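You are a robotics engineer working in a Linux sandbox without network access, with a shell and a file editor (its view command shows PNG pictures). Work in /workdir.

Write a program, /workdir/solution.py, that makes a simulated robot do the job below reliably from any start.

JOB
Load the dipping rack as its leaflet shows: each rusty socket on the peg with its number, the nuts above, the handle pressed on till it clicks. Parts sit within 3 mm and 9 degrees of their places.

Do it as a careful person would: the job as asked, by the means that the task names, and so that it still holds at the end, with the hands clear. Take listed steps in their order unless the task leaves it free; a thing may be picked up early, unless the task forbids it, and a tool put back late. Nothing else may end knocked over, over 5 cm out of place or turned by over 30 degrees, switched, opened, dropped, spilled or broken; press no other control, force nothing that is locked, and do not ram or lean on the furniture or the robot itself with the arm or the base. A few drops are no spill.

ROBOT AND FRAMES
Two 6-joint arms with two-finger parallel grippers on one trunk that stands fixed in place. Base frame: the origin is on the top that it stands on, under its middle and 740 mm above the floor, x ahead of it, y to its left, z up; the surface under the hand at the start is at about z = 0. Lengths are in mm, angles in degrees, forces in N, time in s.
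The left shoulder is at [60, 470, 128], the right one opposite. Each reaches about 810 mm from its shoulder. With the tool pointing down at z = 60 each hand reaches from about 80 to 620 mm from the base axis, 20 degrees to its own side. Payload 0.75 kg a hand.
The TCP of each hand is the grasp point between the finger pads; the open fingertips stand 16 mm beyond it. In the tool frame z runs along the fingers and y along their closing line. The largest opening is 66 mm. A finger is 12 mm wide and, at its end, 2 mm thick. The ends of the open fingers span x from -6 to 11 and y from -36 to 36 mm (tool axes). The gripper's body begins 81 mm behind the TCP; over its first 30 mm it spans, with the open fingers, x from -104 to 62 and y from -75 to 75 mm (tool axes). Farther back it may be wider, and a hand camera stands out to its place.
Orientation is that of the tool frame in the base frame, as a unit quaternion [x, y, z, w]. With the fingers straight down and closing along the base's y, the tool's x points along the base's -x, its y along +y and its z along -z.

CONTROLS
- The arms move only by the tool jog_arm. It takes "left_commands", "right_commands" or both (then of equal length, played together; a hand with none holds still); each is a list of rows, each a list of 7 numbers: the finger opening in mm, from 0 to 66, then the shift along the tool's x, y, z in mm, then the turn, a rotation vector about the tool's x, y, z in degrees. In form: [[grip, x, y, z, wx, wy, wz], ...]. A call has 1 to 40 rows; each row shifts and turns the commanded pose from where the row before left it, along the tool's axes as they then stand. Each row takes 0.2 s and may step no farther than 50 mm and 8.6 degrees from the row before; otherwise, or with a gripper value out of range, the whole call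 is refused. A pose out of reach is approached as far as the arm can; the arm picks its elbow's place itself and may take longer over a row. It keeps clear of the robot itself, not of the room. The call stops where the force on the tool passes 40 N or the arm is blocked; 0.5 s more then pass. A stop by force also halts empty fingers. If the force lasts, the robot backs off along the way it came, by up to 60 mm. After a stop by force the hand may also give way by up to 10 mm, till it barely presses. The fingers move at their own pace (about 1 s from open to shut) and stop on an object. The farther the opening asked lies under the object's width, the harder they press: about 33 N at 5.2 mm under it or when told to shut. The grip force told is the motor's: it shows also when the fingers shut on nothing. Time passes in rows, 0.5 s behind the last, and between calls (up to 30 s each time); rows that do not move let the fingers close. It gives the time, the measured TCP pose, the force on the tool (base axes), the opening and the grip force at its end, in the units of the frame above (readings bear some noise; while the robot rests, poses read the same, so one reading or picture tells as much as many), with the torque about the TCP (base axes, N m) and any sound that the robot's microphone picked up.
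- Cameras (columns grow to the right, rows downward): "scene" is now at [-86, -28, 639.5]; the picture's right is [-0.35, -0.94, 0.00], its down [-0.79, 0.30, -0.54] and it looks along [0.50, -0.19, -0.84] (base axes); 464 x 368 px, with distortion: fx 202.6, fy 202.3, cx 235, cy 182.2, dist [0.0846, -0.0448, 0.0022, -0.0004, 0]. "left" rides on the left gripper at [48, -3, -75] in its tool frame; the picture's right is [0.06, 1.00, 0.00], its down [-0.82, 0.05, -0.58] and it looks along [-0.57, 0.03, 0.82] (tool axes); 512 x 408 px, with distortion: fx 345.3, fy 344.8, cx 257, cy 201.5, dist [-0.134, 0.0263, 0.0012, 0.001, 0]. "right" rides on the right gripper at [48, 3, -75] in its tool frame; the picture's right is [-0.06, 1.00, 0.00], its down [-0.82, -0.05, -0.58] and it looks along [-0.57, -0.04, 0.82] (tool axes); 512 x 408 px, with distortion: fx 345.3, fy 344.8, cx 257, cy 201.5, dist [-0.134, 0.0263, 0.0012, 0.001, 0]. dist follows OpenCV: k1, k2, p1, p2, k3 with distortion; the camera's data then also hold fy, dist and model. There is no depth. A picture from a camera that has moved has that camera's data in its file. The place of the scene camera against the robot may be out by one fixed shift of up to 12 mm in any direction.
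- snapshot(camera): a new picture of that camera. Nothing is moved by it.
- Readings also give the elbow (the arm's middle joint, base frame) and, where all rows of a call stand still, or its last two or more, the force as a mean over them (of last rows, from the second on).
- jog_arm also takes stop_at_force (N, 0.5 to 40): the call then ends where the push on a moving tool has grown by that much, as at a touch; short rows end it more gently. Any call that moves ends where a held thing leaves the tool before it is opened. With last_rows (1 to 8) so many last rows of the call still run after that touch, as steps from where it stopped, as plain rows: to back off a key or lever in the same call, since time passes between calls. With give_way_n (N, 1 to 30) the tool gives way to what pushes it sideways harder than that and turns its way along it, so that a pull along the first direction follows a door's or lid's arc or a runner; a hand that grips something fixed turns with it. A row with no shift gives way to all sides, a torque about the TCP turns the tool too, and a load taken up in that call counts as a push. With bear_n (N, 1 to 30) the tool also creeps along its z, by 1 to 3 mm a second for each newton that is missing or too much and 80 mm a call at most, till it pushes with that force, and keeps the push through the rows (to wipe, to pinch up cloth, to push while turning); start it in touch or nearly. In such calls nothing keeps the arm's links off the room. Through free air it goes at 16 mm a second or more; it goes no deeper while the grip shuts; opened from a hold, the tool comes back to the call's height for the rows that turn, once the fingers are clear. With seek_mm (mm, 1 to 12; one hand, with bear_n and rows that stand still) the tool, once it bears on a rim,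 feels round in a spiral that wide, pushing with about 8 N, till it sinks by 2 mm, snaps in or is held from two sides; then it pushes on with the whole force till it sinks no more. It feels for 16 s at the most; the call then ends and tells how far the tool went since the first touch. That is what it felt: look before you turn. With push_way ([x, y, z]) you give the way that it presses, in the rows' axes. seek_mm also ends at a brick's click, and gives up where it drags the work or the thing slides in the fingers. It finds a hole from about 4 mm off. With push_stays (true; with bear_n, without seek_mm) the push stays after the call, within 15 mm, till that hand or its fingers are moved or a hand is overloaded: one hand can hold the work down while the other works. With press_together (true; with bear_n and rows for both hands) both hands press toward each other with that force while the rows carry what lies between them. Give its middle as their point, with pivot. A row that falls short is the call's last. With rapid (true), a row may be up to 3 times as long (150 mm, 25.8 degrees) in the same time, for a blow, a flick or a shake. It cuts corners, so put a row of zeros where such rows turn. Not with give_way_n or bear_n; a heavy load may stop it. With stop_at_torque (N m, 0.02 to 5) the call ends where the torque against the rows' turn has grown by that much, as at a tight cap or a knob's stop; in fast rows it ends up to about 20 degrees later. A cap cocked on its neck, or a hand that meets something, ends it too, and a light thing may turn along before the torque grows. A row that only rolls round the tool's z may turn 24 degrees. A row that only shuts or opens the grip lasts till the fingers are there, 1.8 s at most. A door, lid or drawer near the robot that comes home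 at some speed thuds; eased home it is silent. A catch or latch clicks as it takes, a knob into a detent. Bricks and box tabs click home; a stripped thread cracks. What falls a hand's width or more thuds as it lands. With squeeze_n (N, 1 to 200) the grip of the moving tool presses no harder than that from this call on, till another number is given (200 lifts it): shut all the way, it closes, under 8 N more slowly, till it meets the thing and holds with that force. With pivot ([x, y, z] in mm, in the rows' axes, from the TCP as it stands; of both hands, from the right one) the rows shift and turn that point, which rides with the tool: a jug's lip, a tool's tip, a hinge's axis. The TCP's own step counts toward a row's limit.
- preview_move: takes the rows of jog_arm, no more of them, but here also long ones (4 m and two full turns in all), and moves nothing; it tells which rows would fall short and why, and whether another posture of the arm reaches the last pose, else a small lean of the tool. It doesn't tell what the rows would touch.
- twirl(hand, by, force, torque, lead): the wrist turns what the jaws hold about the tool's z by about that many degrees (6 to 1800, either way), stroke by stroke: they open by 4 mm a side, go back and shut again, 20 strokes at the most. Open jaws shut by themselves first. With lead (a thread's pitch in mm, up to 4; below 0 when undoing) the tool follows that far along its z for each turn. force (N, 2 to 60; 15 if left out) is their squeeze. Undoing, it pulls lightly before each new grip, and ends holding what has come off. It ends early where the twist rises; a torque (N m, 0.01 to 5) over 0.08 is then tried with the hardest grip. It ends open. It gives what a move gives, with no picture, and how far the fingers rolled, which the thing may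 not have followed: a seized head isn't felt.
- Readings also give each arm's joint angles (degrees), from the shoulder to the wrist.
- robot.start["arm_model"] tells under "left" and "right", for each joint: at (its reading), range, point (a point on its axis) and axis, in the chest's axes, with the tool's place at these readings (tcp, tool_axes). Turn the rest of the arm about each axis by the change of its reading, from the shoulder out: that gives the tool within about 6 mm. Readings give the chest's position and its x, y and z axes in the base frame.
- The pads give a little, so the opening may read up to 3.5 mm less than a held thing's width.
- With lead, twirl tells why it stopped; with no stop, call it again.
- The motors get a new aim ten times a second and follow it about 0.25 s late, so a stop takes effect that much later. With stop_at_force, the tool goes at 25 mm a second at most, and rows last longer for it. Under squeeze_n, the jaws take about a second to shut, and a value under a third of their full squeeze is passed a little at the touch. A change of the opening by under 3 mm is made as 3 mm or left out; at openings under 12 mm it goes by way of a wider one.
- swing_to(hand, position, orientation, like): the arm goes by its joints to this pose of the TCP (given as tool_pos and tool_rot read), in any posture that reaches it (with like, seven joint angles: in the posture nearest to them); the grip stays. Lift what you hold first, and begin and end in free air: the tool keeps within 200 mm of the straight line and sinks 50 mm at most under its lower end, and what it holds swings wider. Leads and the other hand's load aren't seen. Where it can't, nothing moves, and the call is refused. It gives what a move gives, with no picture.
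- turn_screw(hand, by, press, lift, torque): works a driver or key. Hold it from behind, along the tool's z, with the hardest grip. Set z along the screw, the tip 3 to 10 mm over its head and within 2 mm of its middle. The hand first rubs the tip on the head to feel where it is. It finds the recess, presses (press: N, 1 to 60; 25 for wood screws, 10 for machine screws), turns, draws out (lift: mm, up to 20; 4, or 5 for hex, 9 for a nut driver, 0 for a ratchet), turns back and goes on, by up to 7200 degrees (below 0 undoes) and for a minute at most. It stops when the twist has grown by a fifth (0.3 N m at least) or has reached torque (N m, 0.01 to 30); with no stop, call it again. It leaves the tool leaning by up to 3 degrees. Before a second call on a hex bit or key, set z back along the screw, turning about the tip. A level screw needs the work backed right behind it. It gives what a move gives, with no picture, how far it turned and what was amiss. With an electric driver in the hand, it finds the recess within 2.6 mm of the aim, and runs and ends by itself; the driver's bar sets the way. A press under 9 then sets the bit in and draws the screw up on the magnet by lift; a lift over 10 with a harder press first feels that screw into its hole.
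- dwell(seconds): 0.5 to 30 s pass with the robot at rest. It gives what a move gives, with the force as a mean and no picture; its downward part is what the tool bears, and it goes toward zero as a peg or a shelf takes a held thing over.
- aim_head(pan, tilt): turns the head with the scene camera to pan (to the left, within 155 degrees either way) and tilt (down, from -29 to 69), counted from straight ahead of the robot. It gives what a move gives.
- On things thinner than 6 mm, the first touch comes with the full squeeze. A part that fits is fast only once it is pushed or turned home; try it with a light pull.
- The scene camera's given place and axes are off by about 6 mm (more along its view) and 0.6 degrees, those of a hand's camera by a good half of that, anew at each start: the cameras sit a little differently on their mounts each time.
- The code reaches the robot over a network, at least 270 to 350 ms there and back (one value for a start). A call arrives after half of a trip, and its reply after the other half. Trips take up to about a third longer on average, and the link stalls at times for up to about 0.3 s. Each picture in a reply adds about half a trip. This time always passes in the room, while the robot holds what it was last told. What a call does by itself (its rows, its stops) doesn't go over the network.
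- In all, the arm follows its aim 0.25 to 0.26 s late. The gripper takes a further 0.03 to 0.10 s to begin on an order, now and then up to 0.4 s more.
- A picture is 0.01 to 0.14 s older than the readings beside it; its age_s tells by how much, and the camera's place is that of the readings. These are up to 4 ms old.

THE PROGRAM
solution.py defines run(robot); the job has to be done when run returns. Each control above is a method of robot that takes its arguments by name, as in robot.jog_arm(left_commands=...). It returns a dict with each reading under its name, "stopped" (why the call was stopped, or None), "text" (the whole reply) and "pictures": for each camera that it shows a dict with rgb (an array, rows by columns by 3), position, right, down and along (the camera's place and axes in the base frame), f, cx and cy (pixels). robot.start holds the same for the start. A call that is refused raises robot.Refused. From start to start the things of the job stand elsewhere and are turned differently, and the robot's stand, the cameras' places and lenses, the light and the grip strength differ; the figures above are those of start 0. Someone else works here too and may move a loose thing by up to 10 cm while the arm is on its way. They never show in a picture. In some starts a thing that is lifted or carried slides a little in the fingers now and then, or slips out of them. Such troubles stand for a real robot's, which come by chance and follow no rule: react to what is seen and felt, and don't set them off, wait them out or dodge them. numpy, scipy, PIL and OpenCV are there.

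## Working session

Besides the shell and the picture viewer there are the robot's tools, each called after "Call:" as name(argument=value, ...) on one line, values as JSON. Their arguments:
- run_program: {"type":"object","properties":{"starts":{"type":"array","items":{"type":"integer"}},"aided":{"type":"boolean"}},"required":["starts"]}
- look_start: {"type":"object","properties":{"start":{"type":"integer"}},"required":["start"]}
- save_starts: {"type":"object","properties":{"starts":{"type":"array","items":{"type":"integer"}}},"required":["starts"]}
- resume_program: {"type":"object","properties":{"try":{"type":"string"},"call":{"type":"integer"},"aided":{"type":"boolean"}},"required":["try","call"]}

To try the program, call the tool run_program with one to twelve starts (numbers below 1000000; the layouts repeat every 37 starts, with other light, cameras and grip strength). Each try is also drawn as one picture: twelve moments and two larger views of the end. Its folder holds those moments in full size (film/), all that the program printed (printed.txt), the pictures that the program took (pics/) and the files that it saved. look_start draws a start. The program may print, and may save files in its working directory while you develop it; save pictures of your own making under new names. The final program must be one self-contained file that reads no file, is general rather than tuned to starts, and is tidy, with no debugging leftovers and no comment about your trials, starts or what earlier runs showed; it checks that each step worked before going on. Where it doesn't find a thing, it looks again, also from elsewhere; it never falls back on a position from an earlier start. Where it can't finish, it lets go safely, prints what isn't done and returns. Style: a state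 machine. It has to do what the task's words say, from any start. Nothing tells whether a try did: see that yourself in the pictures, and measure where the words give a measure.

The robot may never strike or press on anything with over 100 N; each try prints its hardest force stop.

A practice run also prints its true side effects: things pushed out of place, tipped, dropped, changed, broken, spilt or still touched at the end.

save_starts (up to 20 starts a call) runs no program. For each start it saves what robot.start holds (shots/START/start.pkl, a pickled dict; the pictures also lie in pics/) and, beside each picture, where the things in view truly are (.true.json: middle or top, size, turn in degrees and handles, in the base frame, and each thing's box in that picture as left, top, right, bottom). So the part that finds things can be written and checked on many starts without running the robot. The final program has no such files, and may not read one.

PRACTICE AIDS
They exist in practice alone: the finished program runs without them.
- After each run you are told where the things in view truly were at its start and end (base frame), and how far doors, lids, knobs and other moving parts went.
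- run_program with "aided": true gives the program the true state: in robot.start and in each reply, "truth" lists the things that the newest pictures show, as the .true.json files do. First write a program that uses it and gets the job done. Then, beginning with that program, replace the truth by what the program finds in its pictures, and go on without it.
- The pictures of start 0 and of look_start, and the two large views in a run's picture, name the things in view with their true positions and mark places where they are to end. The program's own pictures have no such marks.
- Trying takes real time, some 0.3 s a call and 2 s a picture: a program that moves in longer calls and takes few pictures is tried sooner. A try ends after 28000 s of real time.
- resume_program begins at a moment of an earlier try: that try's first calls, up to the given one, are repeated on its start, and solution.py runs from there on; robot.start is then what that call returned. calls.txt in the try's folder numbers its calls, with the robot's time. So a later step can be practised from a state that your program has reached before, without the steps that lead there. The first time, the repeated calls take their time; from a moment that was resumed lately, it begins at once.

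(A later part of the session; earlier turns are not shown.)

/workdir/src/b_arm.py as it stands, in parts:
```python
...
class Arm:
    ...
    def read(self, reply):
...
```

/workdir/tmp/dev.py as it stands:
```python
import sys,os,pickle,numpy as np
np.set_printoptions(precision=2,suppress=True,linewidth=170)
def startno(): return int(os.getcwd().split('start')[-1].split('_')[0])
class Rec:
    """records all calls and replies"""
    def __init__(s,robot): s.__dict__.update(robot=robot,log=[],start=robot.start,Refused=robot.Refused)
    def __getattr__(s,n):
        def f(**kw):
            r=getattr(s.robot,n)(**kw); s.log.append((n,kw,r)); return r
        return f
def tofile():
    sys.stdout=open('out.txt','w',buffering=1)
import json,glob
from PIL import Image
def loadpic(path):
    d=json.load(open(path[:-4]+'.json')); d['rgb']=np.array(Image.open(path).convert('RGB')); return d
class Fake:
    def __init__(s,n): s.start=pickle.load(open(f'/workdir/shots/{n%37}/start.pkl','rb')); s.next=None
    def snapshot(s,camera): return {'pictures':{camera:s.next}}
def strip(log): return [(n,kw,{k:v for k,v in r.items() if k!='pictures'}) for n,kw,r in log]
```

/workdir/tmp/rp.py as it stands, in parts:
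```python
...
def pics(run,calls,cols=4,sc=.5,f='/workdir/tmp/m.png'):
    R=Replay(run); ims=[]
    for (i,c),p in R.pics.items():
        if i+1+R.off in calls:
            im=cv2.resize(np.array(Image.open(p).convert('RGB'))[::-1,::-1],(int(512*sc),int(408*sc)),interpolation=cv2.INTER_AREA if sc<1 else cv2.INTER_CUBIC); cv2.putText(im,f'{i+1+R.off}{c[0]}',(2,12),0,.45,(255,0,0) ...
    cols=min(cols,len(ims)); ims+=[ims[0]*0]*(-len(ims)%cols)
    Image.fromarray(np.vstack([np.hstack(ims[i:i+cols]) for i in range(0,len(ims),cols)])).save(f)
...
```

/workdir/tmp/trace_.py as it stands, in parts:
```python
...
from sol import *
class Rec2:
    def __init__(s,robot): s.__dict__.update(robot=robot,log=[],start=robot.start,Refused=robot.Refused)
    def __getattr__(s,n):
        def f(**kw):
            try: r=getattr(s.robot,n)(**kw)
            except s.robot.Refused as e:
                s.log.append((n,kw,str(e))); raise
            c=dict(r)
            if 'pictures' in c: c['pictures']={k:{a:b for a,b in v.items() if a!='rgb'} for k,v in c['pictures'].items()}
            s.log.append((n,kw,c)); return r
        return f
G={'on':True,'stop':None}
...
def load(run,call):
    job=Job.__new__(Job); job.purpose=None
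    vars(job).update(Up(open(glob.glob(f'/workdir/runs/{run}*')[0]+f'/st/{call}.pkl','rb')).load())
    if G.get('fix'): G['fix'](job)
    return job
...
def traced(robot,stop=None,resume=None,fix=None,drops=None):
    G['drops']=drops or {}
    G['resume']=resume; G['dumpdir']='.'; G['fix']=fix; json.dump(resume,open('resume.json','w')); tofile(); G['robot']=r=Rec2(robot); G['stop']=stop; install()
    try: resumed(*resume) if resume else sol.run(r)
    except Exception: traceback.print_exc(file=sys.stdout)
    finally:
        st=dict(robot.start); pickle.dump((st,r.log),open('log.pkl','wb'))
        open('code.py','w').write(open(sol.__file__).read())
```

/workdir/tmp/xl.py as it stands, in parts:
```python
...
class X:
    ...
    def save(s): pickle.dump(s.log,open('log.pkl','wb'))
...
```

```bash
cd /workdir; cat src/j_job.py
```

```text
# ---------------------------------------------------------------- the job

CALIBRATION_LOOKS = {
    "right": [(50, -15, 0, 260), (0, 0, 8, 300), (-50, -15, -8, 240), (-95, -5, 0, 300), (20, -10, -10, 250),
              (80, 5, 10, 330), (130, -15, -8, 240), (200, -15, 0, 250), (100, -10, 0, 240)],
    "left": [(-65, 5, 0, 290), (-100, 10, 8, 300), (-130, 10, 10, 330), (-65, 20, -8, 380), (-30, 10, -10, 330),
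             (-65, -5, 0, 330)]}
HEAD_AIMS = [(-20, 57), (-35, 50), (-5, 50), (-20, 65)]
NUDGES = np.concatenate([polar(radius, np.arange(0, 360, 30.0)) for radius in (0, 0.6, 1.2, 1.8, 2.4)])
MOST_MISSES = 7
HARDEST_PRESS = 33.0
NUT_PLAY = 0.8
MOST_SETBACKS = 14


class Job:
    """The state machine: each state is a method that does one step, checks it and returns the next state."""

    def __init__(self, robot):
        self.robot = robot
        self.arms = self.right, self.left = Arm(robot, "right"), Arm(robot, "left")
        self.rack = self.bench = self.slots = None
        self.part = self.grasp = self.seat = self.purpose = None
        self.holding = self.searched = False
        self.misses = []
        self.out = set(self.arms)
        self.setbacks = self.alignments = 0

    def run(self):
        state = self.locate
        while state:
            try:
                state = state()
            except (Trouble, self.robot.Refused) as trouble:
                self.count_setback(trouble)
                state = self.recover
            if state and self.setbacks >= MOST_SETBACKS:
                state = self.give_up

    def count_setback(self, reason):
        print("Setback:", reason)
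        self.setbacks += 1

    @property
    def slot(self):
        return self.slots[len(self.rack.load)]

    # ---- moves and looks that several states share

    def body(self, arm):
        """Points over the hand and what it holds, in the tool's frame."""
        points = hand_points(round(arm.gap))
        if self.holding and self.grasp.arm is arm:
            points = np.r_[points, apply(self.grasp.hold, self.part.kind.points[::3])]
        return points

    def move(self, arm, goal):
        arm.through(route(arm, goal, self.body(arm), self.bench.obstacles()), 45)

    def park(self, arm):
        if arm in self.out:
            self.move(arm, (np.array([350, 380 * arm.sign, 210]), hand_turn(-20 * arm.sign)))
            self.out.remove(arm)

    def travel(self, arm, goal):
        self.park(self.left if arm is self.right else self.right)
        self.out.add(arm)
        self.move(arm, goal)

    def look_at(self, target, arms, distance, pitch, yaw=None):
        """Has the first of the arms that can do so take a picture of a place; returns the arm and the view."""
        room = self.bench.obstacles()
        for arm in arms:
            wish = bearing(target - arm.shoulder) if yaw is None else yaw
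            ways = [(t, p) for t in range(-180, 180, 30) for p in (0, 10, -10, 20, -20, -30)]
            for twist, tip in sorted(ways, key=lambda way: abs(way[0]) + 4 * abs(way[1])):
                pose = arm.aimed(target, hand_turn(wish + twist, pitch + tip), distance)
                if arm.margin(pose) > 3 and room(apply(pose, self.body(arm))).min() > 20 and arm.allows(pose, OPEN):
                    self.travel(arm, pose)
                    return arm, arm.look()
        return None, None

    def by_reach(self, place):
        return sorted(self.arms, key=lambda arm: norm(place - arm.shoulder) > 600)

    def scan(self, places):
        """Looks down on one place after another; yields the arm and its view."""
        for place in places:
            nearer = min(self.arms, key=lambda arm: norm(place - arm.shoulder))
            arm, view = self.look_at(place, [nearer], 290, -28, 0)
            if view:
                self.bench.note(view, arm.tint)
                yield arm, view

    def rack_views(self):
        """Slanting views of the rack from one side after another; each has updated its pose."""
        for yaw in heading(self.rack.pose[1]) + np.array([30, 90, -30, 150]):
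            view = self.look_at(self.rack.pose[0] + UP * 25, [self.right], 320 if self.holding else 260, 20, yaw)[1]
            if view and self.holding:
                view.hide(Part(self.part.kind, compose(view.tool, self.grasp.hold)).pieces())
            if view and self.rack.follow(view):
                yield view

    def loose(self, kind):
        return [part for part in self.bench.parts if part.kind is kind]

    def missing(self, kind):
        return sum(slot.kind is kind for slot in self.slots[len(self.rack.load):]) - len(self.loose(kind))

    def trusted(self):
        """The loose parts of which no more have been seen than there are."""
        return [part for part in self.bench.parts if self.missing(part.kind) >= 0]

    def stray_at(self, place, kind):
        """Looks at a place from four sides for a part that has fallen on or against something."""
        arm, views = self.by_reach(place)[0], []
        for yaw in bearing(place - arm.shoulder) + np.array([-135, -45, 45, 135]):
            view = self.look_at(place, [arm], 220, -10, yaw)[1]
            if view:
                views.append(view)
                if norm(place - self.rack.pose[0]) < BASE_RADIUS + 40:
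                    self.rack.follow(view)
        known = self.trusted()
        views = [self.bench.masked(view, known) for view in views]
        fit = fit_stray(views, arm.tint, kind, place, self.bench.pillars(known)) if len(views) > 1 else None
        return Part(kind, fit.pose) if fit and fit.match > STRAY_MATCH else None

    def check_hold(self):
        """Measures how the part lies in the grip; returns the picture, with the hand and the part masked."""
        arm, kind = self.grasp.arm, self.part.kind
        if not self.grasp.holds():
            raise Trouble(f"the {kind.name} is not in the grip")
        view = arm.look()
        fit = fit_held(view, kind, self.grasp.hold)
        if fit.match > HELD_MATCH:
            self.grasp.hold = turned_like(kind, fit.pose, self.grasp.hold)
        elif self.purpose == self.carry:
            raise Trouble(f"the {kind.name} does not show clearly in the grip")
        self.part.pose = compose(view.tool, self.grasp.hold)
        view.hide_fingers(arm.gap)
        view.hide(self.part.pieces())
        return view

    def tool_over_seat(self, height):
        return self.grasp.tool(raised(compose(self.rack.pose, self.seat), height))

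    def take(self):
        """Goes down from just above the part and closes the fingers on it."""
        part, grasp, arm = self.part, self.grasp, self.grasp.arm
        tool = grasp.tool(part.pose)
        back = backed_off(tool)[0] - tool[0]
        arm.fingers(grasp.gap(Planner(self.bench, part).play(grasp, tool)))
        arm.line((tool[0] + 0.6 * back, tool[1]))
        if arm.creep((tool[0] + 0.12 * back, tool[1]), 10, back / norm(back)) and arm.creep(tool, 4, back / norm(back)):
            arm.centre(tool, 1.3)
        miss = arm.miss(tool)
        if norm(miss[:2]) > 4 or not -10 < miss[2] < 4:
            raise Trouble(f"the hand did not get down to the {part.kind.name}")
        arm.fingers(0)
        if not grasp.holds() or arm.gap > grasp.width + 2.5:
            raise Trouble(f"the fingers did not close on the {part.kind.name}")
        hold = compose(invert(arm.tool()), part.pose)
        grasp.hold = (hold[0] - [0, apply(hold, part.kind.middle)[1], 0], hold[1])

    def push_home(self, lowest):
        """Presses down harder and harder, till the handle clicks or the hand is at its lowest height."""
        arm = self.right
        with suppress(Stopped):
            for _ in range(25):
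                if not arm.clicked and arm.force[2] < HARDEST_PRESS and arm.tool()[0][2] > lowest:
                    arm.push(-2 * UP)

    def rise(self, arm):
        """Lifts the hand and its load straight up, till they are clear of the rack or of the table."""
        points = apply(arm.tool(), self.body(arm))
        over_rack = norm((arm.tool()[0] - self.rack.pose[0])[:2]) < BASE_RADIUS
        short = (BASE_TOP + POST_TOP + 12 if over_rack else LIFT) - points[:, 2].min()
        if short > 3:
            arm.line(raised(arm.tool(), short))

    def let_go(self, play, away):
        arm = self.grasp.arm
        arm.fingers(self.grasp.gap(play))
        self.holding = False
        arm.line(away)
        arm.fingers(OPEN)

    # ---- states

    def locate(self):
        """Finds the base in the scene picture."""
        picture = self.robot.start["pictures"]["scene"]
        if self.setbacks:
            for arm in self.arms:
                self.park(arm)
            pan, tilt = HEAD_AIMS[self.setbacks % len(HEAD_AIMS)]
            self.robot.aim_head(pan=pan, tilt=tilt)
            picture = self.robot.snapshot(camera="scene")["pictures"]["scene"]
        self.rack = Rack(self.arms, find_base(picture))
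        self.bench = Bench(self.rack)
        return self.calibrate

    def calibrate(self):
        """Shows the base to each hand camera from many sides."""
        for arm in self.arms:
            arm.calibration = np.zeros(12)
        for arm in self.arms:
            tints = []
            for yaw, pitch, roll, distance in CALIBRATION_LOOKS[arm.side]:
                poses = (arm.aimed(self.rack.pose[0], hand_turn(yaw, pitch + more / 8, roll), distance + more)
                         for more in range(0, 100, 15))
                pose = next((pose for pose in poses if arm.margin(pose) > 0), None)
                if pose:
                    self.travel(arm, pose)
                    view = arm.look()
                    if self.rack.sight(arm, view):
                        view.pose = arm.camera(view.q, arm.calibration)
                        tints.append(table_tint(view, self.rack.pose[0]))
            if len(tints) < len(CALIBRATION_LOOKS[arm.side]) * 0.6:
                raise Trouble(f"the {arm.side} camera did not see the base often enough")
            arm.tint = np.median(tints, 0)
        if self.rack.calibrate() > 0.15:
            raise Trouble("the pictures of the base do not agree")
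        self.slots = leaflet(self.rack.numbers())
        return self.survey

    def survey(self):
        """Looks over the whole table."""
        list(self.scan(sweep(0)))
        return self.choose

    def choose(self):
        """Takes up the next place on the leaflet and picks a part for it."""
        if len(self.rack.load) == len(self.slots):
            return self.press
        parts = self.loose(self.slot.kind)
        if not parts or self.missing(self.slot.kind) > 0 and not self.searched:
            return self.search
        self.part = min(parts, key=lambda part: norm(part.middle() - self.rack.pose[0]))
        return self.inspect

    def search(self):
        """Looks for a missing part: round where it last was, on the rack and all over the table."""
        kind, bench = self.slot.kind, self.bench
        places, visited = [self.rack.pose[0], *sweep(self.setbacks + 1)], []
        if self.part and self.part.kind is kind:
            last = self.part.middle() * [1, 1, 0]
            places = [last, *(last + polar(90, np.arange(45, 360, 90.0))), *places]
        for arm, view in self.scan(places):
            if self.missing(kind) <= 0:
                return self.choose
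            for place in bench.unexplained(view, arm.tint, kind, self.trusted()):
                if any(norm(place - other) < 30 for other in visited):
                    continue
                visited.append(place)
                stray = self.stray_at(place, kind)
                if stray:
                    self.part = stray
                    bench.parts = [part for part in bench.parts if norm(part.middle() - stray.middle()) > 12] + [stray]
                    return self.plan_shift
        self.searched = True
        raise Trouble(f"the {kind.name} is not to be seen")

    def inspect(self):
        """Takes a close look at the part: at its label if it stands, at one end if it lies."""
        part, kind = self.part, self.part.kind
        arms = self.by_reach(part.pose[0])
        yaw = bearing(part.pose[0] - arms[0].shoulder) + 60 * wrap(self.setbacks, 3)
        if kind.number and abs(part.pose[1][2, 2]) < 0.5:
            yaw += wrap(bearing(part.pose[1][:, 2]) - yaw, 180)
        arm, view = self.look_at(part.middle(), arms, 250 if kind is DECK else 200, 0, yaw)
        part.distance = np.inf
        if not view or part not in self.bench.note(view, arm.tint) or part.kind is not kind:
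            self.bench.parts = [p for p in self.bench.parts if p is not part or p.kind is not kind]
            raise Trouble(f"the {kind.name} is not where it was")
        if lean(part.pose[1]) < 45:
            part.pose = by_label(view, kind, part.pose)
        return self.plan

    def plan(self):
        """Chooses a grasp that takes the part straight to the rack, if there is one."""
        self.grasp = Planner(self.bench, self.part).direct(self.right, self.part.pose, self.slot)
        self.purpose = self.carry
        return self.pick if self.grasp else self.plan_shift

    def plan_shift(self):
        """Chooses a grasp for standing the part up or for bringing it to a better place."""
        planner, pose = Planner(self.bench, self.part), self.part.pose
        self.grasp = planner.righting(self.right, pose, self.right) if lean(pose[1]) > 45 else None
        self.grasp = self.grasp or planner.relay(self.arms, pose, self.right, self.slot)
        self.purpose = self.set_down
        if not self.grasp:
            raise Trouble(f"the {self.part.kind.name} cannot be taken where it is")
        return self.pick

    def pick(self):
        """Looks once more from just above, takes the part and lifts it."""
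        part, grasp, arm = self.part, self.grasp, self.grasp.arm
        self.bench.tried.append(grasp.tool(part.pose))
        self.travel(arm, backed_off(grasp.tool(part.pose)))
        if not self.bench.confirm(part, arm.look()):
            raise Trouble(f"the {part.kind.name} is not where it was")
        self.take()
        self.bench.parts.remove(part)
        self.holding, self.misses = True, []
        self.rise(arm)
        self.check_hold()
        return self.purpose

    def set_down(self):
        """Puts the held part on a free spot of the table from which the right arm can go on."""
        part, grasp, arm = self.part, self.grasp, self.grasp.arm
        planner, near = Planner(self.bench, part), arm.tool()[0]
        self.seat, self.purpose = None, self.set_down
        for grasp.lean in (grasp.lean, 0, 90, 180):
            pose = planner.handy_rest(grasp, near, self.right, self.slot) or next(planner.rests(grasp, near, arm), None)
            if pose:
                break
        else:
            raise Trouble(f"there is no room to put the {part.kind.name} down")
        self.travel(arm, raised(grasp.tool(pose), LIFT))
        self.check_hold()
        tool = grasp.tool(pose)
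        arm.line(raised(tool, 18))
        if arm.creep(raised(tool, 4), 7):
            arm.creep(raised(tool, -2), 2.5)
        if arm.miss(tool)[2] > 4 + self.setbacks:
            raise Trouble(f"the {part.kind.name} did not get down to the table")
        part.pose = rested(part.kind, pose[1], apply(pose, part.kind.middle))
        self.bench.parts.append(part)
        self.let_go(PLAY, backed_off(arm.tool()))
        return self.inspect

    def carry(self):
        """Brings the held part over its place, and measures it and the rack there."""
        arm, slot = self.right, self.slot
        for _ in range(4):
            cost, self.seat = Planner(self.bench, self.part).seat(self.grasp, slot)
            if cost == np.inf:
                raise Trouble(f"the {slot.kind.name} lies too far askew in the grip")
            goal = self.tool_over_seat(slot.free + 13)
            if norm(arm.miss(goal)[:2]) > 8 or norm(arm.miss(goal)[3:]) > 12:
                self.travel(arm, raised(goal, 14))
            arm.line(goal)
            if not self.rack.follow(self.check_hold()) and slot.kind is not DECK:
                return self.find_rack
            if norm(arm.miss(self.tool_over_seat(0))[:2]) < 5:
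                return self.insert
        raise Trouble(f"the {slot.kind.name} does not come to rest over its place")

    def find_rack(self):
        """Looks for the rack from farther off."""
        self.count_setback("the rack is not where it was")
        if next(self.rack_views(), None) is None:
            raise Trouble("the rack is not to be seen")
        return self.carry

    def insert(self):
        """Feels the part down on to its seat; where it is held up, lifts it for another try."""
        arm, slot = self.right, self.slot
        arm.clicked = False
        p, R = self.tool_over_seat(0)
        seat = (p + likeliest_nudge(self.misses), R)
        if arm.creep(raised(seat, slot.rim + 3), 5):
            arm.centre(raised(seat, slot.rim + 3), 0.6)
            all(arm.creep(raised(seat, height), step) for height, step in ((slot.rim - 5, 2.5), (4, 6), (-1.5, 2.5)))
        miss = arm.miss((p, R))[:3]
        if slot.kind is HANDLE and miss[2] < slot.rim - 7:
            self.push_home(p[2] - 2.5)
            return self.release
        if miss[2] < 2.5:
            return self.release
        self.misses.append(miss * [1, 1, 0])
        arm.line(raised(arm.tool(), slot.free + 13 - miss[2]))
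        if len(self.misses) >= MOST_MISSES:
            raise Trouble(f"the {slot.kind.name} does not go on")
        return self.carry

    def release(self):
        """Lets go of the part on the rack and rises clear of it."""
        arm, tool = self.right, self.right.tool()
        top = BASE_TOP + max(POST_TOP, self.seat[0][2] + self.part.kind.height)
        self.let_go(Planner(self.bench, self.part).play(self.grasp, tool), raised(tool, top + 12 + FINGERTIP - tool[0][2]))
        return self.verify

    def verify(self):
        """Checks in a picture, or else in some from other sides, that the part sits in its place."""
        rack, placed = self.rack, Part(self.slot.kind, self.seat)
        view = self.right.look()
        rack.load.append(placed)
        try:
            views = chain([view] if rack.follow(view) else [], self.rack_views())
            if not any(rack.shows_seated(view, placed) for view in views):
                self.seat = None
                raise Trouble(f"the {placed.kind.name} does not sit in its place")
        except Trouble:
            rack.load.pop()
            raise
        self.part, self.seat, self.setbacks, self.searched, self.bench.tried = None, None, 0, False, []
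        return self.align if placed.kind is NUT and self.slot.kind is COLLAR else self.choose

    def align(self):
        """Turns the deck back by its last nut where its play on the post has let it wander."""
        arm, rack = self.right, self.rack
        if not any(rack.gauge_twist(view) for view in self.rack_views()):
            return self.choose
        if abs(rack.twist) < 2 or self.alignments >= 3:
            return self.choose
        self.alignments += 1
        self.seat = rack.load.pop().pose
        self.part = Part(NUT, compose(rack.pose, self.seat))
        self.grasp = Planner(self.bench, self.part).direct(arm, self.part.pose, self.slot)
        if self.grasp:
            self.travel(arm, backed_off(self.tool_over_seat(0)))
            self.take()
            rack.pose = (rack.pose[0], rack.pose[1] @ rz(-rack.twist - np.sign(rack.twist) * NUT_PLAY))
            arm.line(self.tool_over_seat(0))
            arm.centre(self.tool_over_seat(0), 0.6)
        return self.release if self.grasp else self.verify

    def press(self):
        """Where the handle has not clicked in the grip, presses on its bar with shut fingers."""
        arm = self.right
        if arm.clicked:
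            return self.finish
        top = compose(self.rack.pose, raised(self.rack.load[-1].pose, HANDLE.height))
        R = hand_turn(facing(arm.tool()[1]))
        tool = (top[0] - R @ [PAD[0], 0, FINGERTIP], R)
        arm.line(raised(tool, 22))
        arm.fingers(0)
        arm.line(raised(tool, 10))
        arm.centre(raised(tool, 7), 0.8)
        arm.creep(tool, 3)
        self.push_home(tool[0][2] - 5)
        arm.line(raised(tool, 22))
        arm.fingers(OPEN)
        if not arm.clicked:
            raise Trouble("the handle did not click")
        return self.finish

    def recover(self):
        """Gets the hands clear after a setback, and takes the job up again."""
        if self.slots is None:
            return self.locate
        for arm in self.arms:
            arm.forget_lag()
        if self.holding and self.grasp.holds():
            self.rise(self.grasp.arm)
            return self.set_down
        if self.holding:
            self.holding, self.part.pose = False, compose(self.grasp.arm.tool(), self.grasp.hold)
        for arm in self.out:
            if arm.grip < OPEN:
                arm.fingers(max(arm.grip, arm.gap + SEAT_PLAY))
            self.rise(arm)
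            arm.fingers(OPEN)
        return self.verify if self.seat else self.choose

    def give_up(self):
        """Puts down what is held, draws the hands back and tells what is left."""
        with suppress(Trouble, self.robot.Refused):
            if self.holding and self.recover() == self.set_down:
                self.set_down()
        for arm in self.arms:
            with suppress(Trouble, self.robot.Refused):
                self.park(arm)
        left = [slot.kind.name for slot in self.slots[len(self.rack.load):]] if self.slots else ["all parts"]
        print("Not done:", ", ".join(left) or "the handle's click")

    def finish(self):
        for arm in self.arms:
            self.park(arm)
        print("The rack is loaded.")


def likeliest_nudge(misses):
    """The offset from the measured place that is most likely to fit, given those that did not."""
    odds = np.exp(-0.5 * (norm(NUDGES) / 0.9) ** 2)
    for miss in misses:
        odds = odds * (1 - 0.85 * np.exp(-0.5 * (norm(NUDGES - miss) / 0.8) ** 2))
    return NUDGES[odds.argmax()]


def sweep(number):
    """Places to look at that cover the table in front of the robot; each number gives other ones."""
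    shift = polar(45, 115.0 * number) if number else np.zeros(3)
    rows = np.arange(320.0, -560, -120)
    return [np.array([x, y, 0]) + shift for i, y in enumerate(rows) for x in (170, 420)[::(-1) ** i]]


def run(robot):
    Job(robot).run()
```

```bash
cd /workdir; python - <<'E'
s=open('tmp/trace_.py').read()
s=s.replace("""        def f(**kw):
            try: r=getattr(s.robot,n)(**kw)""","""        def f(**kw):
            if len(s.log)>G.get('cap',2600) or time.time()-T0>G.get('wall',3000): raise Cap(f'CAP at {len(s.log)} calls, {time.time()-T0:.0f} s')
            try: r=getattr(s.robot,n)(**kw)""")
s=s.replace("class Rec2:","T0=time.time()\nclass Cap(BaseException): pass\nclass Rec2:")
s=s.replace("    except Exception: traceback.print_exc(file=sys.stdout)\n","    except Cap as e: print(e)\n    except Exception: traceback.print_exc(file=sys.stdout)\n")
open('tmp/trace_.py','w').write(s)
E
grep -n -A22 "^\[74[0-9]\].*DROP" runs/021_start20/out.txt | cut -c1-150; echo; grep -n "DROP\|Setback" runs/021_start23/out.txt | cut -c1-150
```

```text
180:[748]   DROP socket 14 at [ 221. -138.  126.] rack [ 265. -150.   11.] None
181-Setback: injected drop
182-[748] == recover socket 14 t 755.2 cpu 35
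183-[750] == verify socket 14 t 758.9 cpu 35
184-[751]   rack m 0.89 s 0.54 d [ 0.1 -0.2 -0.2] -0.1
185-[751]   seated m 0.65 s 1.00 [-1.   1.  -2.4] lean 1.4 hd -1.7
186-[751] == inspect socket 12 t 758.9 cpu 36
187-[753]   at [ 423.1 -168.9   -0.5] lean 0.0 hd 75.8
188-[753] == plan socket 12 t 763.3 cpu 36
189-[753]    carry right facing 16 tilt 12 lean 0 width 17.6
190-[753] == pick socket 12 t 763.3 cpu 37
191-[755]   confirm m 0.97 s 1.00 d [ 0.3 -0.   0.1]
192-[755]   play 16
193-[762]   centre miss [ 0.6  0.4  0.   0.  -0.1  0.3]
194-[763]   gap 16.6
195-[765]   held m 0.81 d [0.  0.  0.2] turn [-0.1  0.2 -0.7]
196-[765] == carry socket 12 t 781.7 cpu 37
197-[768]   held m 0.87 d [-0.   0.   0.1] turn [-0.   0.1  0.4]
198-[768]   rack m 0.83 s 0.28 d [-0.1 -0.1 -0.1] 0.0
199-[768] == insert socket 12 t 789.2 cpu 37
200-[773]   DROP socket 12 at [ 266. -101.   33.] rack [ 265. -151.   11.] None
201-Setback: injected drop
202-[773] == recover socket 12 t 796.2 cpu 37

162:Setback: the left arm stopped: stopped in row 7 (left hand): the held thing left the tool; the commanded pose is now the measured one
175:Setback: the right arm stopped: stopped in row 9 (right hand): the held thing left the tool; the commanded pose is now the measured one
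282:[1973]   DROP nut at [ 359. -126.   98.] rack [ 317. -149.   10.] None
283:Setback: injected drop
299:[1995]   DROP nut at [ 451. -160.  120.] rack [ 316. -150.   11.] thud
300:Setback: injected drop
312:Setback: the nut does not sit in its place
324:Setback: the right arm stopped: stopped in row 8 (right hand): the held thing left the tool; the commanded pose is now the measured one
357:Setback: the right arm stopped: stopped in row 8 (right hand): the held thing left the tool; the commanded pose is now the measured one
370:[2117]   DROP nut at [ 130. -309.   44.] rack [ 316. -150.   11.] None
371:Setback: injected drop
479:[2438]   DROP nut at [ 480. -481.    4.] rack [ 317. -149.   10.] None
480:Setback: injected drop
495:Setback: the right arm stopped: stopped in row 11 (right hand): the held thing left the tool; the commanded pose is now the measured one
510:Setback: the fingers did not close on the nut
526:Setback: the fingers did not close on the nut
562:[2928]   DROP collar at [162. -60.   9.] rack [ 317. -150.   10.] None
563:Setback: injected drop
614:[3268]   DROP handle at [162. -48.  70.] rack [ 317. -150.   10.] None
615:Setback: injected drop
```

```bash
cd /workdir; cat > tmp/z1.py <<'E'
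import glob,re,collections,numpy as np
D=collections.defaultdict(list)
for d in sorted(glob.glob('/workdir/runs/018_*')+glob.glob('/workdir/runs/02[01]_*')):
    try: L=open(d+'/out.txt').read().split('\n')
    except: continue
    cur=None;prev=None
    for l in L:
        m=re.match(r'\[(\d+)\] == (\w+) (.*) t ',l)
        if m: prev=cur; cur=(m[2],m[3])
        m=re.match(r'\[(\d+)\]   seated m (\S+) s (\S+) \[(.*)\] lean (\S+) hd (\S+)',l)
        if m:
            p=[float(x) for x in m[4].split()]
            D[cur[1]].append((d[-11:],int(m[1]),prev[0],float(m[2]),float(m[3]),np.hypot(*p[:2]),p[2],float(m[5]),float(m[6])))
for k,v in D.items():
    ok=np.array([x[3:] for x in v if x[2]=='release'])
    print(k,len(ok),'match',np.percentile(ok[:,0],[0,5,50]).round(2),'seen',np.percentile(ok[:,1],[0,50]).round(2),'xy',np.percentile(ok[:,2],[50,95,100]).round(1),'z',np.percentile(ok[:,3],[0,50,100]).round(1),'lean',np.percentile(ok[:,4],[50,100]).round(1),'hd',np.percentile(abs(ok[:,5]),[50,95,100]).round(1))
for k,v in D.items():
    for x in v:
        if x[2]!='release': print(k,x[:3],np.round(x[3:],2))
E
python tmp/z1.py
```

```text
tube 24 match [0.68 0.69 0.8 ] seen [0.54 0.65] xy [0.3 0.7 0.8] z [-2.6 -1.8 -0.7] lean [0.3 0.6] hd [1.9 4.4 5.2]
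socket 24 24 match [0.83 0.84 0.89] seen [0.91 1.  ] xy [1.6 1.9 1.9] z [-0.7  0.1  1.1] lean [2.3 3.4] hd [0.3 1.  1.3]
socket 22 24 match [0.84 0.84 0.89] seen [0.78 0.88] xy [1.2 1.8 1.8] z [-0.7  0.7  1.5] lean [1.8 3.6] hd [0.2 1.2 1.4]
socket 19 23 match [0.79 0.82 0.89] seen [0.81 0.87] xy [1.1 1.5 1.6] z [0.1 0.8 1.7] lean [2. 3.] hd [0.3 1.1 1.1]
socket 17 22 match [0.86 0.86 0.89] seen [0.79 0.9 ] xy [1.2 1.9 2.1] z [0.1 1.  2.3] lean [2.2 4. ] hd [0.4 0.8 1. ]
socket 14 20 match [0.82 0.84 0.87] seen [0.92 1.  ] xy [1.7 2.  2. ] z [0.1 1.2 2.5] lean [3.2 4.1] hd [0.2 0.8 1.1]
socket 12 19 match [0.82 0.85 0.88] seen [0.85 1.  ] xy [1.4 1.7 1.7] z [-0.7  0.7  1.4] lean [3.2 4.3] hd [0.6 1.2 1.2]
deck 19 match [0.9  0.91 0.94] seen [0.61 0.66] xy [0. 0. 0.] z [0.  0.1 0.1] lean [0.1 0.2] hd [0. 0. 0.]
nut 108 match [0.79 0.84 0.91] seen [1. 1.] xy [0.5 0.9 1.2] z [-1.2 -0.4  0.6] lean [0.6 5.3] hd [0.5 1.7 4. ]
collar 14 match [0.75 0.75 0.79] seen [0.84 0.88] xy [0.3 0.9 1.2] z [-1.3 -0.9 -0.4] lean [1.6 2.8] hd [1.2 2.8 2.9]
handle 14 match [0.74 0.79 0.85] seen [0.94 1.  ] xy [0.4 0.6 0.6] z [0.7 2.1 2.4] lean [1.  1.2] hd [0.6 4.3 5.3]
socket 24 ('021_start16', 154, 'recover') [ 0.18  0.41  1.22 -0.9   0.1  -0.1 ]
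socket 24 ('021_start16', 156, 'recover') [ 0.34  1.    0.41 -1.4   3.6  -0.9 ]
socket 24 ('021_start16', 159, 'recover') [ 0.45  1.    0.51 -0.2   4.5  -2.1 ]
socket 24 ('021_start16', 161, 'recover') [ 0.44  1.    0.67 -1.    1.8  -1.2 ]
socket 24 ('021_start17', 640, 'recover') [ 0.14  0.4   0.58 -1.8   0.2   0.6 ]
socket 24 ('021_start17', 642, 'recover') [ 0.28  1.    0.22 -1.4   0.2   1.5 ]
socket 24 ('021_start17', 645, 'recover') [ 0.49  1.    0.51 -2.3   1.6   0.3 ]
socket 24 ('021_start17', 647, 'recover') [ 0.46  1.    0.22 -1.    2.4   0.4 ]
socket 24 ('021_start18', 453, 'recover') [ 0.46  1.    0.73  1.1   1.3  -4.7 ]
socket 24 ('021_start18', 455, 'recover') [ 0.18  0.38  1.32 -0.7   0.1   0.1 ]
socket 24 ('021_start18', 457, 'recover') [ 0.4  1.   0.2 -2.7  2.3  2.2]
socket 24 ('021_start18', 460, 'recover') [ 0.33  1.    0.22 -1.7   1.7  -2.9 ]
socket 24 ('021_start18', 462, 'recover') [ 0.45  1.    0.63 -0.9   0.7  -3.4 ]
socket 22 ('021_start18', 563, 'recover') [0. 0. 0. 0. 0. 0.]
socket 22 ('021_start18', 565, 'recover') [ 0.38  1.    0.63 -0.8   2.    1.4 ]
socket 22 ('021_start18', 567, 'recover') [ 0.48  1.    1.14 -0.1   3.6   1.5 ]
socket 22 ('021_start18', 570, 'recover') [ 0.39  0.65  0.58 -2.3   2.   -0.8 ]
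socket 22 ('021_start18', 572, 'recover') [ 0.41  1.    1.17 -0.7   1.5  -4.6 ]
socket 19 ('021_start19', 980, 'recover') [ 0.44  1.    0.4  -0.9   1.    2.8 ]
socket 19 ('021_start19', 982, 'recover') [ 0.4   1.    1.08 -0.8   0.7   0.7 ]
socket 19 ('021_start19', 985, 'recover') [ 0.4   1.    0.51 -1.2   1.3   0.9 ]
socket 19 ('021_start19', 987, 'recover') [ 0.44  1.    0.86  0.3   2.6  -2.7 ]
socket 17 ('/018_start2', 259, 'recover') [0.49 0.88 0.61 0.6  1.3  3.3 ]
socket 17 ('/018_start2', 261, 'recover') [ 0.52  1.    0.58 -1.5   2.7  -1.  ]
socket 17 ('/018_start2', 263, 'recover') [ 0.48  1.    0.63 -1.5   3.    1.7 ]
socket 17 ('/018_start2', 265, 'recover') [ 0.42  1.    0.5  -1.3   2.9  -1.4 ]
socket 17 ('/018_start2', 267, 'recover') [ 0.27  0.76  3.02  0.3   1.7  -3.2 ]
socket 17 ('021_start22', 723, 'recover') [ 0.55  1.    0.3  -1.4   1.3  -0.2 ]
socket 17 ('021_start22', 725, 'recover') [ 0.55  1.    0.45 -1.5   1.8   2.6 ]
socket 17 ('021_start22', 728, 'recover') [ 0.48  1.    0.73 -0.9   1.    2.  ]
socket 17 ('021_start22', 730, 'recover') [ 0.45  0.75  0.89  1.5   0.8  -0.8 ]
socket 14 ('021_start20', 751, 'recover') [ 0.65  1.    1.41 -2.4   1.4  -1.7 ]
socket 14 ('021_start21', 993, 'recover') [0.3  0.49 0.45 0.1  3.   0.3 ]
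socket 14 ('021_start21', 995, 'recover') [ 0.39  1.    0.22 -1.6   0.9   2.8 ]
socket 14 ('021_start21', 997, 'recover') [ 0.29  0.82  0.14  1.5   1.6  -0.7 ]
socket 14 ('021_start21', 1000, 'recover') [ 0.44  1.    0.54 -1.3   0.7   1.5 ]
socket 14 ('021_start21', 1002, 'recover') [ 0.25  0.04  0.   -0.1   0.1   0.  ]
socket 12 ('021_start18', 1451, 'recover') [ 0.5   0.52  1.25 -0.8   4.3   0.  ]
socket 12 ('021_start18', 1453, 'recover') [ 0.29  0.83  1.22 -1.1   1.8   0.7 ]
socket 12 ('021_start18', 1455, 'recover') [ 0.37  0.79  0.92 -1.1   0.4  -0.6 ]
socket 12 ('021_start18', 1458, 'recover') [ 0.51  1.    0.2  -1.3   0.2  -0.4 ]
socket 12 ('021_start18', 1460, 'recover') [ 0.22  0.55  1.04 -3.2   1.2   0.2 ]
socket 12 ('021_start21', 1304, 'recover') [ 0.45  1.    1.28 -0.1   1.2   0.4 ]
socket 12 ('021_start21', 1306, 'recover') [ 0.31  0.82  1.26 -2.6   1.8  -0.  ]
socket 12 ('021_start21', 1308, 'recover') [0. 0. 0. 0. 0. 0.]
socket 12 ('021_start21', 1311, 'recover') [ 0.48  1.    0.45 -1.4   1.3   1.6 ]
socket 12 ('021_start21', 1313, 'recover') [ 0.27  0.54  1.02 -3.3   1.1   0.3 ]
socket 12 ('021_start22', 1290, 'recover') [0. 0. 0. 0. 0. 0.]
socket 12 ('021_start22', 1292, 'recover') [ 0.41  0.81  1.04 -2.5   1.6   0.7 ]
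socket 12 ('021_start22', 1294, 'recover') [0. 0. 0. 0. 0. 0.]
socket 12 ('021_start22', 1297, 'recover') [ 0.54  1.    0.   -1.8   0.9  -0.6 ]
socket 12 ('021_start22', 1299, 'recover') [ 0.34  0.6   1.06 -0.3   1.5   0.3 ]
nut ('021_start16', 1853, 'recover') [ 0.23  0.63  1.06 -1.    0.9   0.9 ]
nut ('021_start16', 1855, 'recover') [0.42 1.   0.32 2.2  3.7  3.5 ]
nut ('021_start16', 1857, 'recover') [ 0.4   0.31  0.72 -5.    0.3   0.9 ]
nut ('021_start16', 1860, 'recover') [0.29 1.   0.85 1.8  4.3  6.2 ]
nut ('021_start16', 1862, 'recover') [ 0.33  0.9   0.28 -0.1   0.9  -0.9 ]
nut ('021_start17', 1209, 'recover') [0.24 0.17 0.32 0.9  0.3  0.4 ]
nut ('021_start17', 1211, 'recover') [0.17 0.36 0.32 1.3  0.1  0.2 ]
nut ('021_start17', 1213, 'recover') [0.49 1.   0.57 2.   4.9  3.5 ]
nut ('021_start17', 1216, 'recover') [ 0.48  1.    1.08  2.6   1.7  -2.7 ]
nut ('021_start17', 1218, 'recover') [ 0.29  1.    0.51 -0.    0.1   0.2 ]
nut ('021_start17', 1443, 'recover') [0.52 1.   1.08 3.2  0.9  6.8 ]
nut ('021_start17', 1445, 'recover') [0.36 1.   0.81 1.3  6.4  8.4 ]
nut ('021_start17', 1448, 'recover') [ 0.25  0.4   0.28  2.9   0.6  -3.8 ]
nut ('021_start17', 1450, 'recover') [ 0.29  1.    0.54  1.4   2.9  -0.  ]
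nut ('021_start19', 2261, 'recover') [  0.9    1.     0.32  -0.2    0.4  -13.6 ]
nut ('021_start20', 1373, 'recover') [ 0.16  1.    0.8  -0.7   0.7   0.5 ]
nut ('021_start20', 1376, 'recover') [0.34 1.   1.24 3.3  0.8  1.7 ]
nut ('021_start20', 1378, 'recover') [ 0.33  1.    0.71 -0.9   1.3   2.1 ]
nut ('021_start20', 1381, 'recover') [ 0.42  0.81  0.57  2.6   3.9  -0.2 ]
nut ('021_start20', 1383, 'recover') [ 0.36  1.    0.   -0.9   0.5  -4.7 ]
nut ('021_start20', 1463, 'recover') [  0.88   1.     0.5   -0.2    0.4  -11.6 ]
nut ('021_start23', 1977, 'recover') [ 0.88  1.    0.3  -0.8   0.1  -1.  ]
nut ('021_start23', 2000, 'recover') [0.38 1.   0.82 2.7  1.4  0.7 ]
nut ('021_start23', 2002, 'recover') [ 0.35  0.27  0.61 -3.2   0.5  -0.1 ]
nut ('021_start23', 2005, 'recover') [0.37 1.   1.03 2.5  1.6  3.7 ]
nut ('021_start23', 2007, 'recover') [ 0.36  0.87  0.14 -0.5   1.3  -0.9 ]
nut ('021_start23', 2470, 'recover') [ 0.56  0.83  0.54  2.3   3.8  -1.4 ]
nut ('021_start23', 2488, 'recover') [ 0.21  1.    1.2   0.7   1.4  -2.8 ]
nut ('021_start23', 2490, 'recover') [ 0.56  0.82  0.63  1.8   5.5  -1.5 ]
nut ('021_start23', 2504, 'recover') [ 0.26  1.    1.26  1.3   0.7  -0.7 ]
nut ('021_start23', 2506, 'recover') [0.55 0.83 0.61 2.   5.   0.1 ]
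```

```bash
cd /workdir; awk -F'[][]' '$2>=160 && $2<=330 || /Setback/ && p {print; p=1; next} {p=0}' runs/021_start16/out.txt | cut -c1-140 | tail -32; echo ======; awk -F'[][]' '$2>=95 && $2<=215 || /Setback/ && p {print; p=1; next} {p=0}' runs/021_start24/out.txt | cut -c1-140 | tail -24
```

```text
[178]   gap 32.4
[180]   held m 0.90 d [ 0.5 -0.2  0.4] turn [ 0.1 -0.1 -0.2]
[180] == carry socket 24 t 297.5 cpu 27
[183]   held m 0.86 d [-0.  -0.1  0. ] turn [-0.2 -0.  -0. ]
[183]   rack m 0.85 s 0.39 d [0.2 0.7 0.4] 0.2
[183] == insert socket 24 t 304.9 cpu 27
[188]   centre miss [ 0.9 -0.5 -2.2 -0.3  0.2 -0.5]
[194]   creep False miss [0.3 0.  1.3] F 7.4/0.0
[194]   -> release [ 0.3  0.  -0.2] []
[194] == release socket 24 t 316.6 cpu 27
[194]   play 16
[197] == verify socket 24 t 322.7 cpu 27
[198]   rack m 0.87 s 0.73 d [ 0.  -0.2 -0.1] -0.1
[198]   seated m 0.90 s 1.00 [-1.3 -0.7 -0.2] lean 2.3 hd -0.3
[198] == inspect socket 22 t 322.7 cpu 28
[201]   at [276.6 138.5  -0.3] lean 0.0 hd -39.3
[201] == plan socket 22 t 328.9 cpu 28
[201] == plan_shift socket 22 t 328.9 cpu 28
[243]    set_down left facing -54 tilt 0 lean 0 width 29.9
[243] == pick socket 22 t 328.9 cpu 29
[245]   confirm m 0.97 s 1.00 d [-0.  -0.1  0.3]
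[245]   play 16
[251]   centre miss [ 0.2  0.4 -0.5 -0.  -0.1 -0.1]
[252]   gap 29.0
[254]   held m 0.95 d [-1.3  0.8  0.7] turn [-0.1 -0.3 -0. ]
[254] == set_down socket 22 t 328.9 cpu 29
[298]   held m 0.94 d [-0.  0.  0.] turn [0.  0.  0.1]
[305]   creep False miss [ 0.1 -0.9  2.3] F 7.9/1.1
[308] == inspect socket 22 t 328.9 cpu 30
Setback: the socket 22 is not where it was
[328] == recover socket 22 t 409.4 cpu 30
[329] == search socket 22 t 411.3 cpu 30
======
[128] == pick socket 24 t 198.9 cpu 16
[131]   confirm m 0.08 s 1.00 d [ 0.2  3.6 -0.1]
[131]   not confirmed
Setback: the socket 24 is not where it was
[131] == recover socket 24 t 209.3 cpu 17
[132] == inspect socket 24 t 211.2 cpu 17
Setback: the socket 24 is not where it was
[135] == recover socket 24 t 215.2 cpu 17
[136] == inspect socket 24 t 215.2 cpu 17
[138]   at [460.3  83.3  -0.9] lean 0.0 hd 33.5
[138] == plan socket 24 t 215.2 cpu 18
[138] == plan_shift socket 24 t 215.2 cpu 18
[158]    set_down left facing -42 tilt 0 lean 0 width 32.8
[158] == pick socket 24 t 215.2 cpu 19
[160]   confirm m 0.98 s 1.00 d [0.5 1.2 0.4]
[160]   play 16
[167]   centre miss [-0.6  0.3 -3.2  0.1 -0.1  0. ]
[168]   gap 32.2
[170]   held m 0.91 d [-0.3  0.4 -0.3] turn [ 0.1 -0.1 -0.1]
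[170] == set_down socket 24 t 215.2 cpu 19
[192]   held m 0.90 d [-0.  -0.   0.1] turn [-0.1  0.   0.1]
[203]   creep False miss [-0.2  1.3  1.8] F 7.4/0.7
[206] == inspect socket 24 t 215.2 cpu 20
Setback: the socket 24 is not where it was
```

```bash
cd /workdir; grep -c . tmp/trace_.py; grep -n "Cap" tmp/trace_.py; python - <<'E'
import json,glob,numpy as np
rs=[]
for n in range(37):
    seen={}
    for f in glob.glob(f'/workdir/shots/{n}/pics/*.true.json'):
        d=json.load(open(f))
        for t in (d if isinstance(d,list) else d.get('things',[])):
            p=t.get('middle') or t.get('top')
            if p: seen[(t['name'],round(p[0]),round(p[1]))]=p
    r=sorted((round(float(np.hypot(p[0]-60,p[1]+470))),k[0][-10:]) for k,p in seen.items())
    q=sorted((round(float(np.hypot(p[0],p[1]))),k[0][-10:]) for k,p in seen.items())
    print(n,len(seen),[x for x in r if x[0]<175],'pole',[x for x in q if x[0]<150])
E
```

```text
121
6:class Cap(BaseException): pass
11:            if len(s.log)>G.get('cap',2600) or time.time()-T0>G.get('wall',3000): raise Cap(f'CAP at {len(s.log)} calls, {time.time()-T0:.0f} s')
117:    except Cap as e: print(e)
0 0 [] pole []
1 0 [] pole []
2 0 [] pole []
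3 0 [] pole []
4 0 [] pole []
5 0 [] pole []
6 0 [] pole []
7 0 [] pole []
8 0 [] pole []
9 0 [] pole []
10 0 [] pole []
11 0 [] pole []
12 0 [] pole []
13 0 [] pole []
14 0 [] pole []
15 0 [] pole []
16 0 [] pole []
17 0 [] pole []
18 0 [] pole []
19 0 [] pole []
20 0 [] pole []
21 0 [] pole []
22 0 [] pole []
23 0 [] pole []
24 0 [] pole []
25 0 [] pole []
26 0 [] pole []
27 0 [] pole []
28 0 [] pole []
29 0 [] pole []
30 0 [] pole []
31 0 [] pole []
32 0 [] pole []
33 0 [] pole []
34 0 [] pole []
35 0 [] pole []
36 0 [] pole []
```

```bash
cd /workdir; ls shots/15 shots/15/pics; f=$(ls shots/15/pics/*scene*.true.json); head -c 500 $f; echo; cd tmp; python - <<'E'
from rp import *
from PIL import Image
pics('021_start16',range(298,335),4,.6,'/workdir/tmp/m1.png')
pics('021_start24',range(192,235),4,.6,'/workdir/tmp/m2.png')
a,b=Image.open('m1.png'),Image.open('m2.png'); print(a.size,b.size)
c=Image.new('RGB',(max(a.width,b.width),a.height+b.height)); c.paste(a,(0,0)); c.paste(b,(0,a.height)); c.save('m.png')
E
```

```text
shots/15:
pics
start.pkl

shots/15/pics:
000_left.json
000_left.png
000_left.true.json
000_right.json
000_right.png
000_right.true.json
000_scene.json
000_scene.png
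000_scene.true.json
{"time_s": 0.0, "things": [{"name": "rusty size twelve socket", "centre": [438.0, 151.0, 13.0], "size": [18.0, 18.0, 25.0], "yaw": -104.0, "tilt": 0, "foot_top_z": [0.0, 25.0], "box": [129, 161, 137, 170]}, {"name": "rusty size fourteen socket", "centre": [498.0, 59.0, 14.0], "size": [20.0, 20.0, 27.0], "yaw": -89.0, "tilt": 0, "foot_top_z": [0.0, 27.0], "box": [153, 140, 162, 149]}, {"name": "rusty size seventeen socket", "centre": [429.0, 69.0, 15.0], "size": [24.0, 24.0, 29.0], "yaw": 134.0, 
(921, 244) (1228, 488)
```

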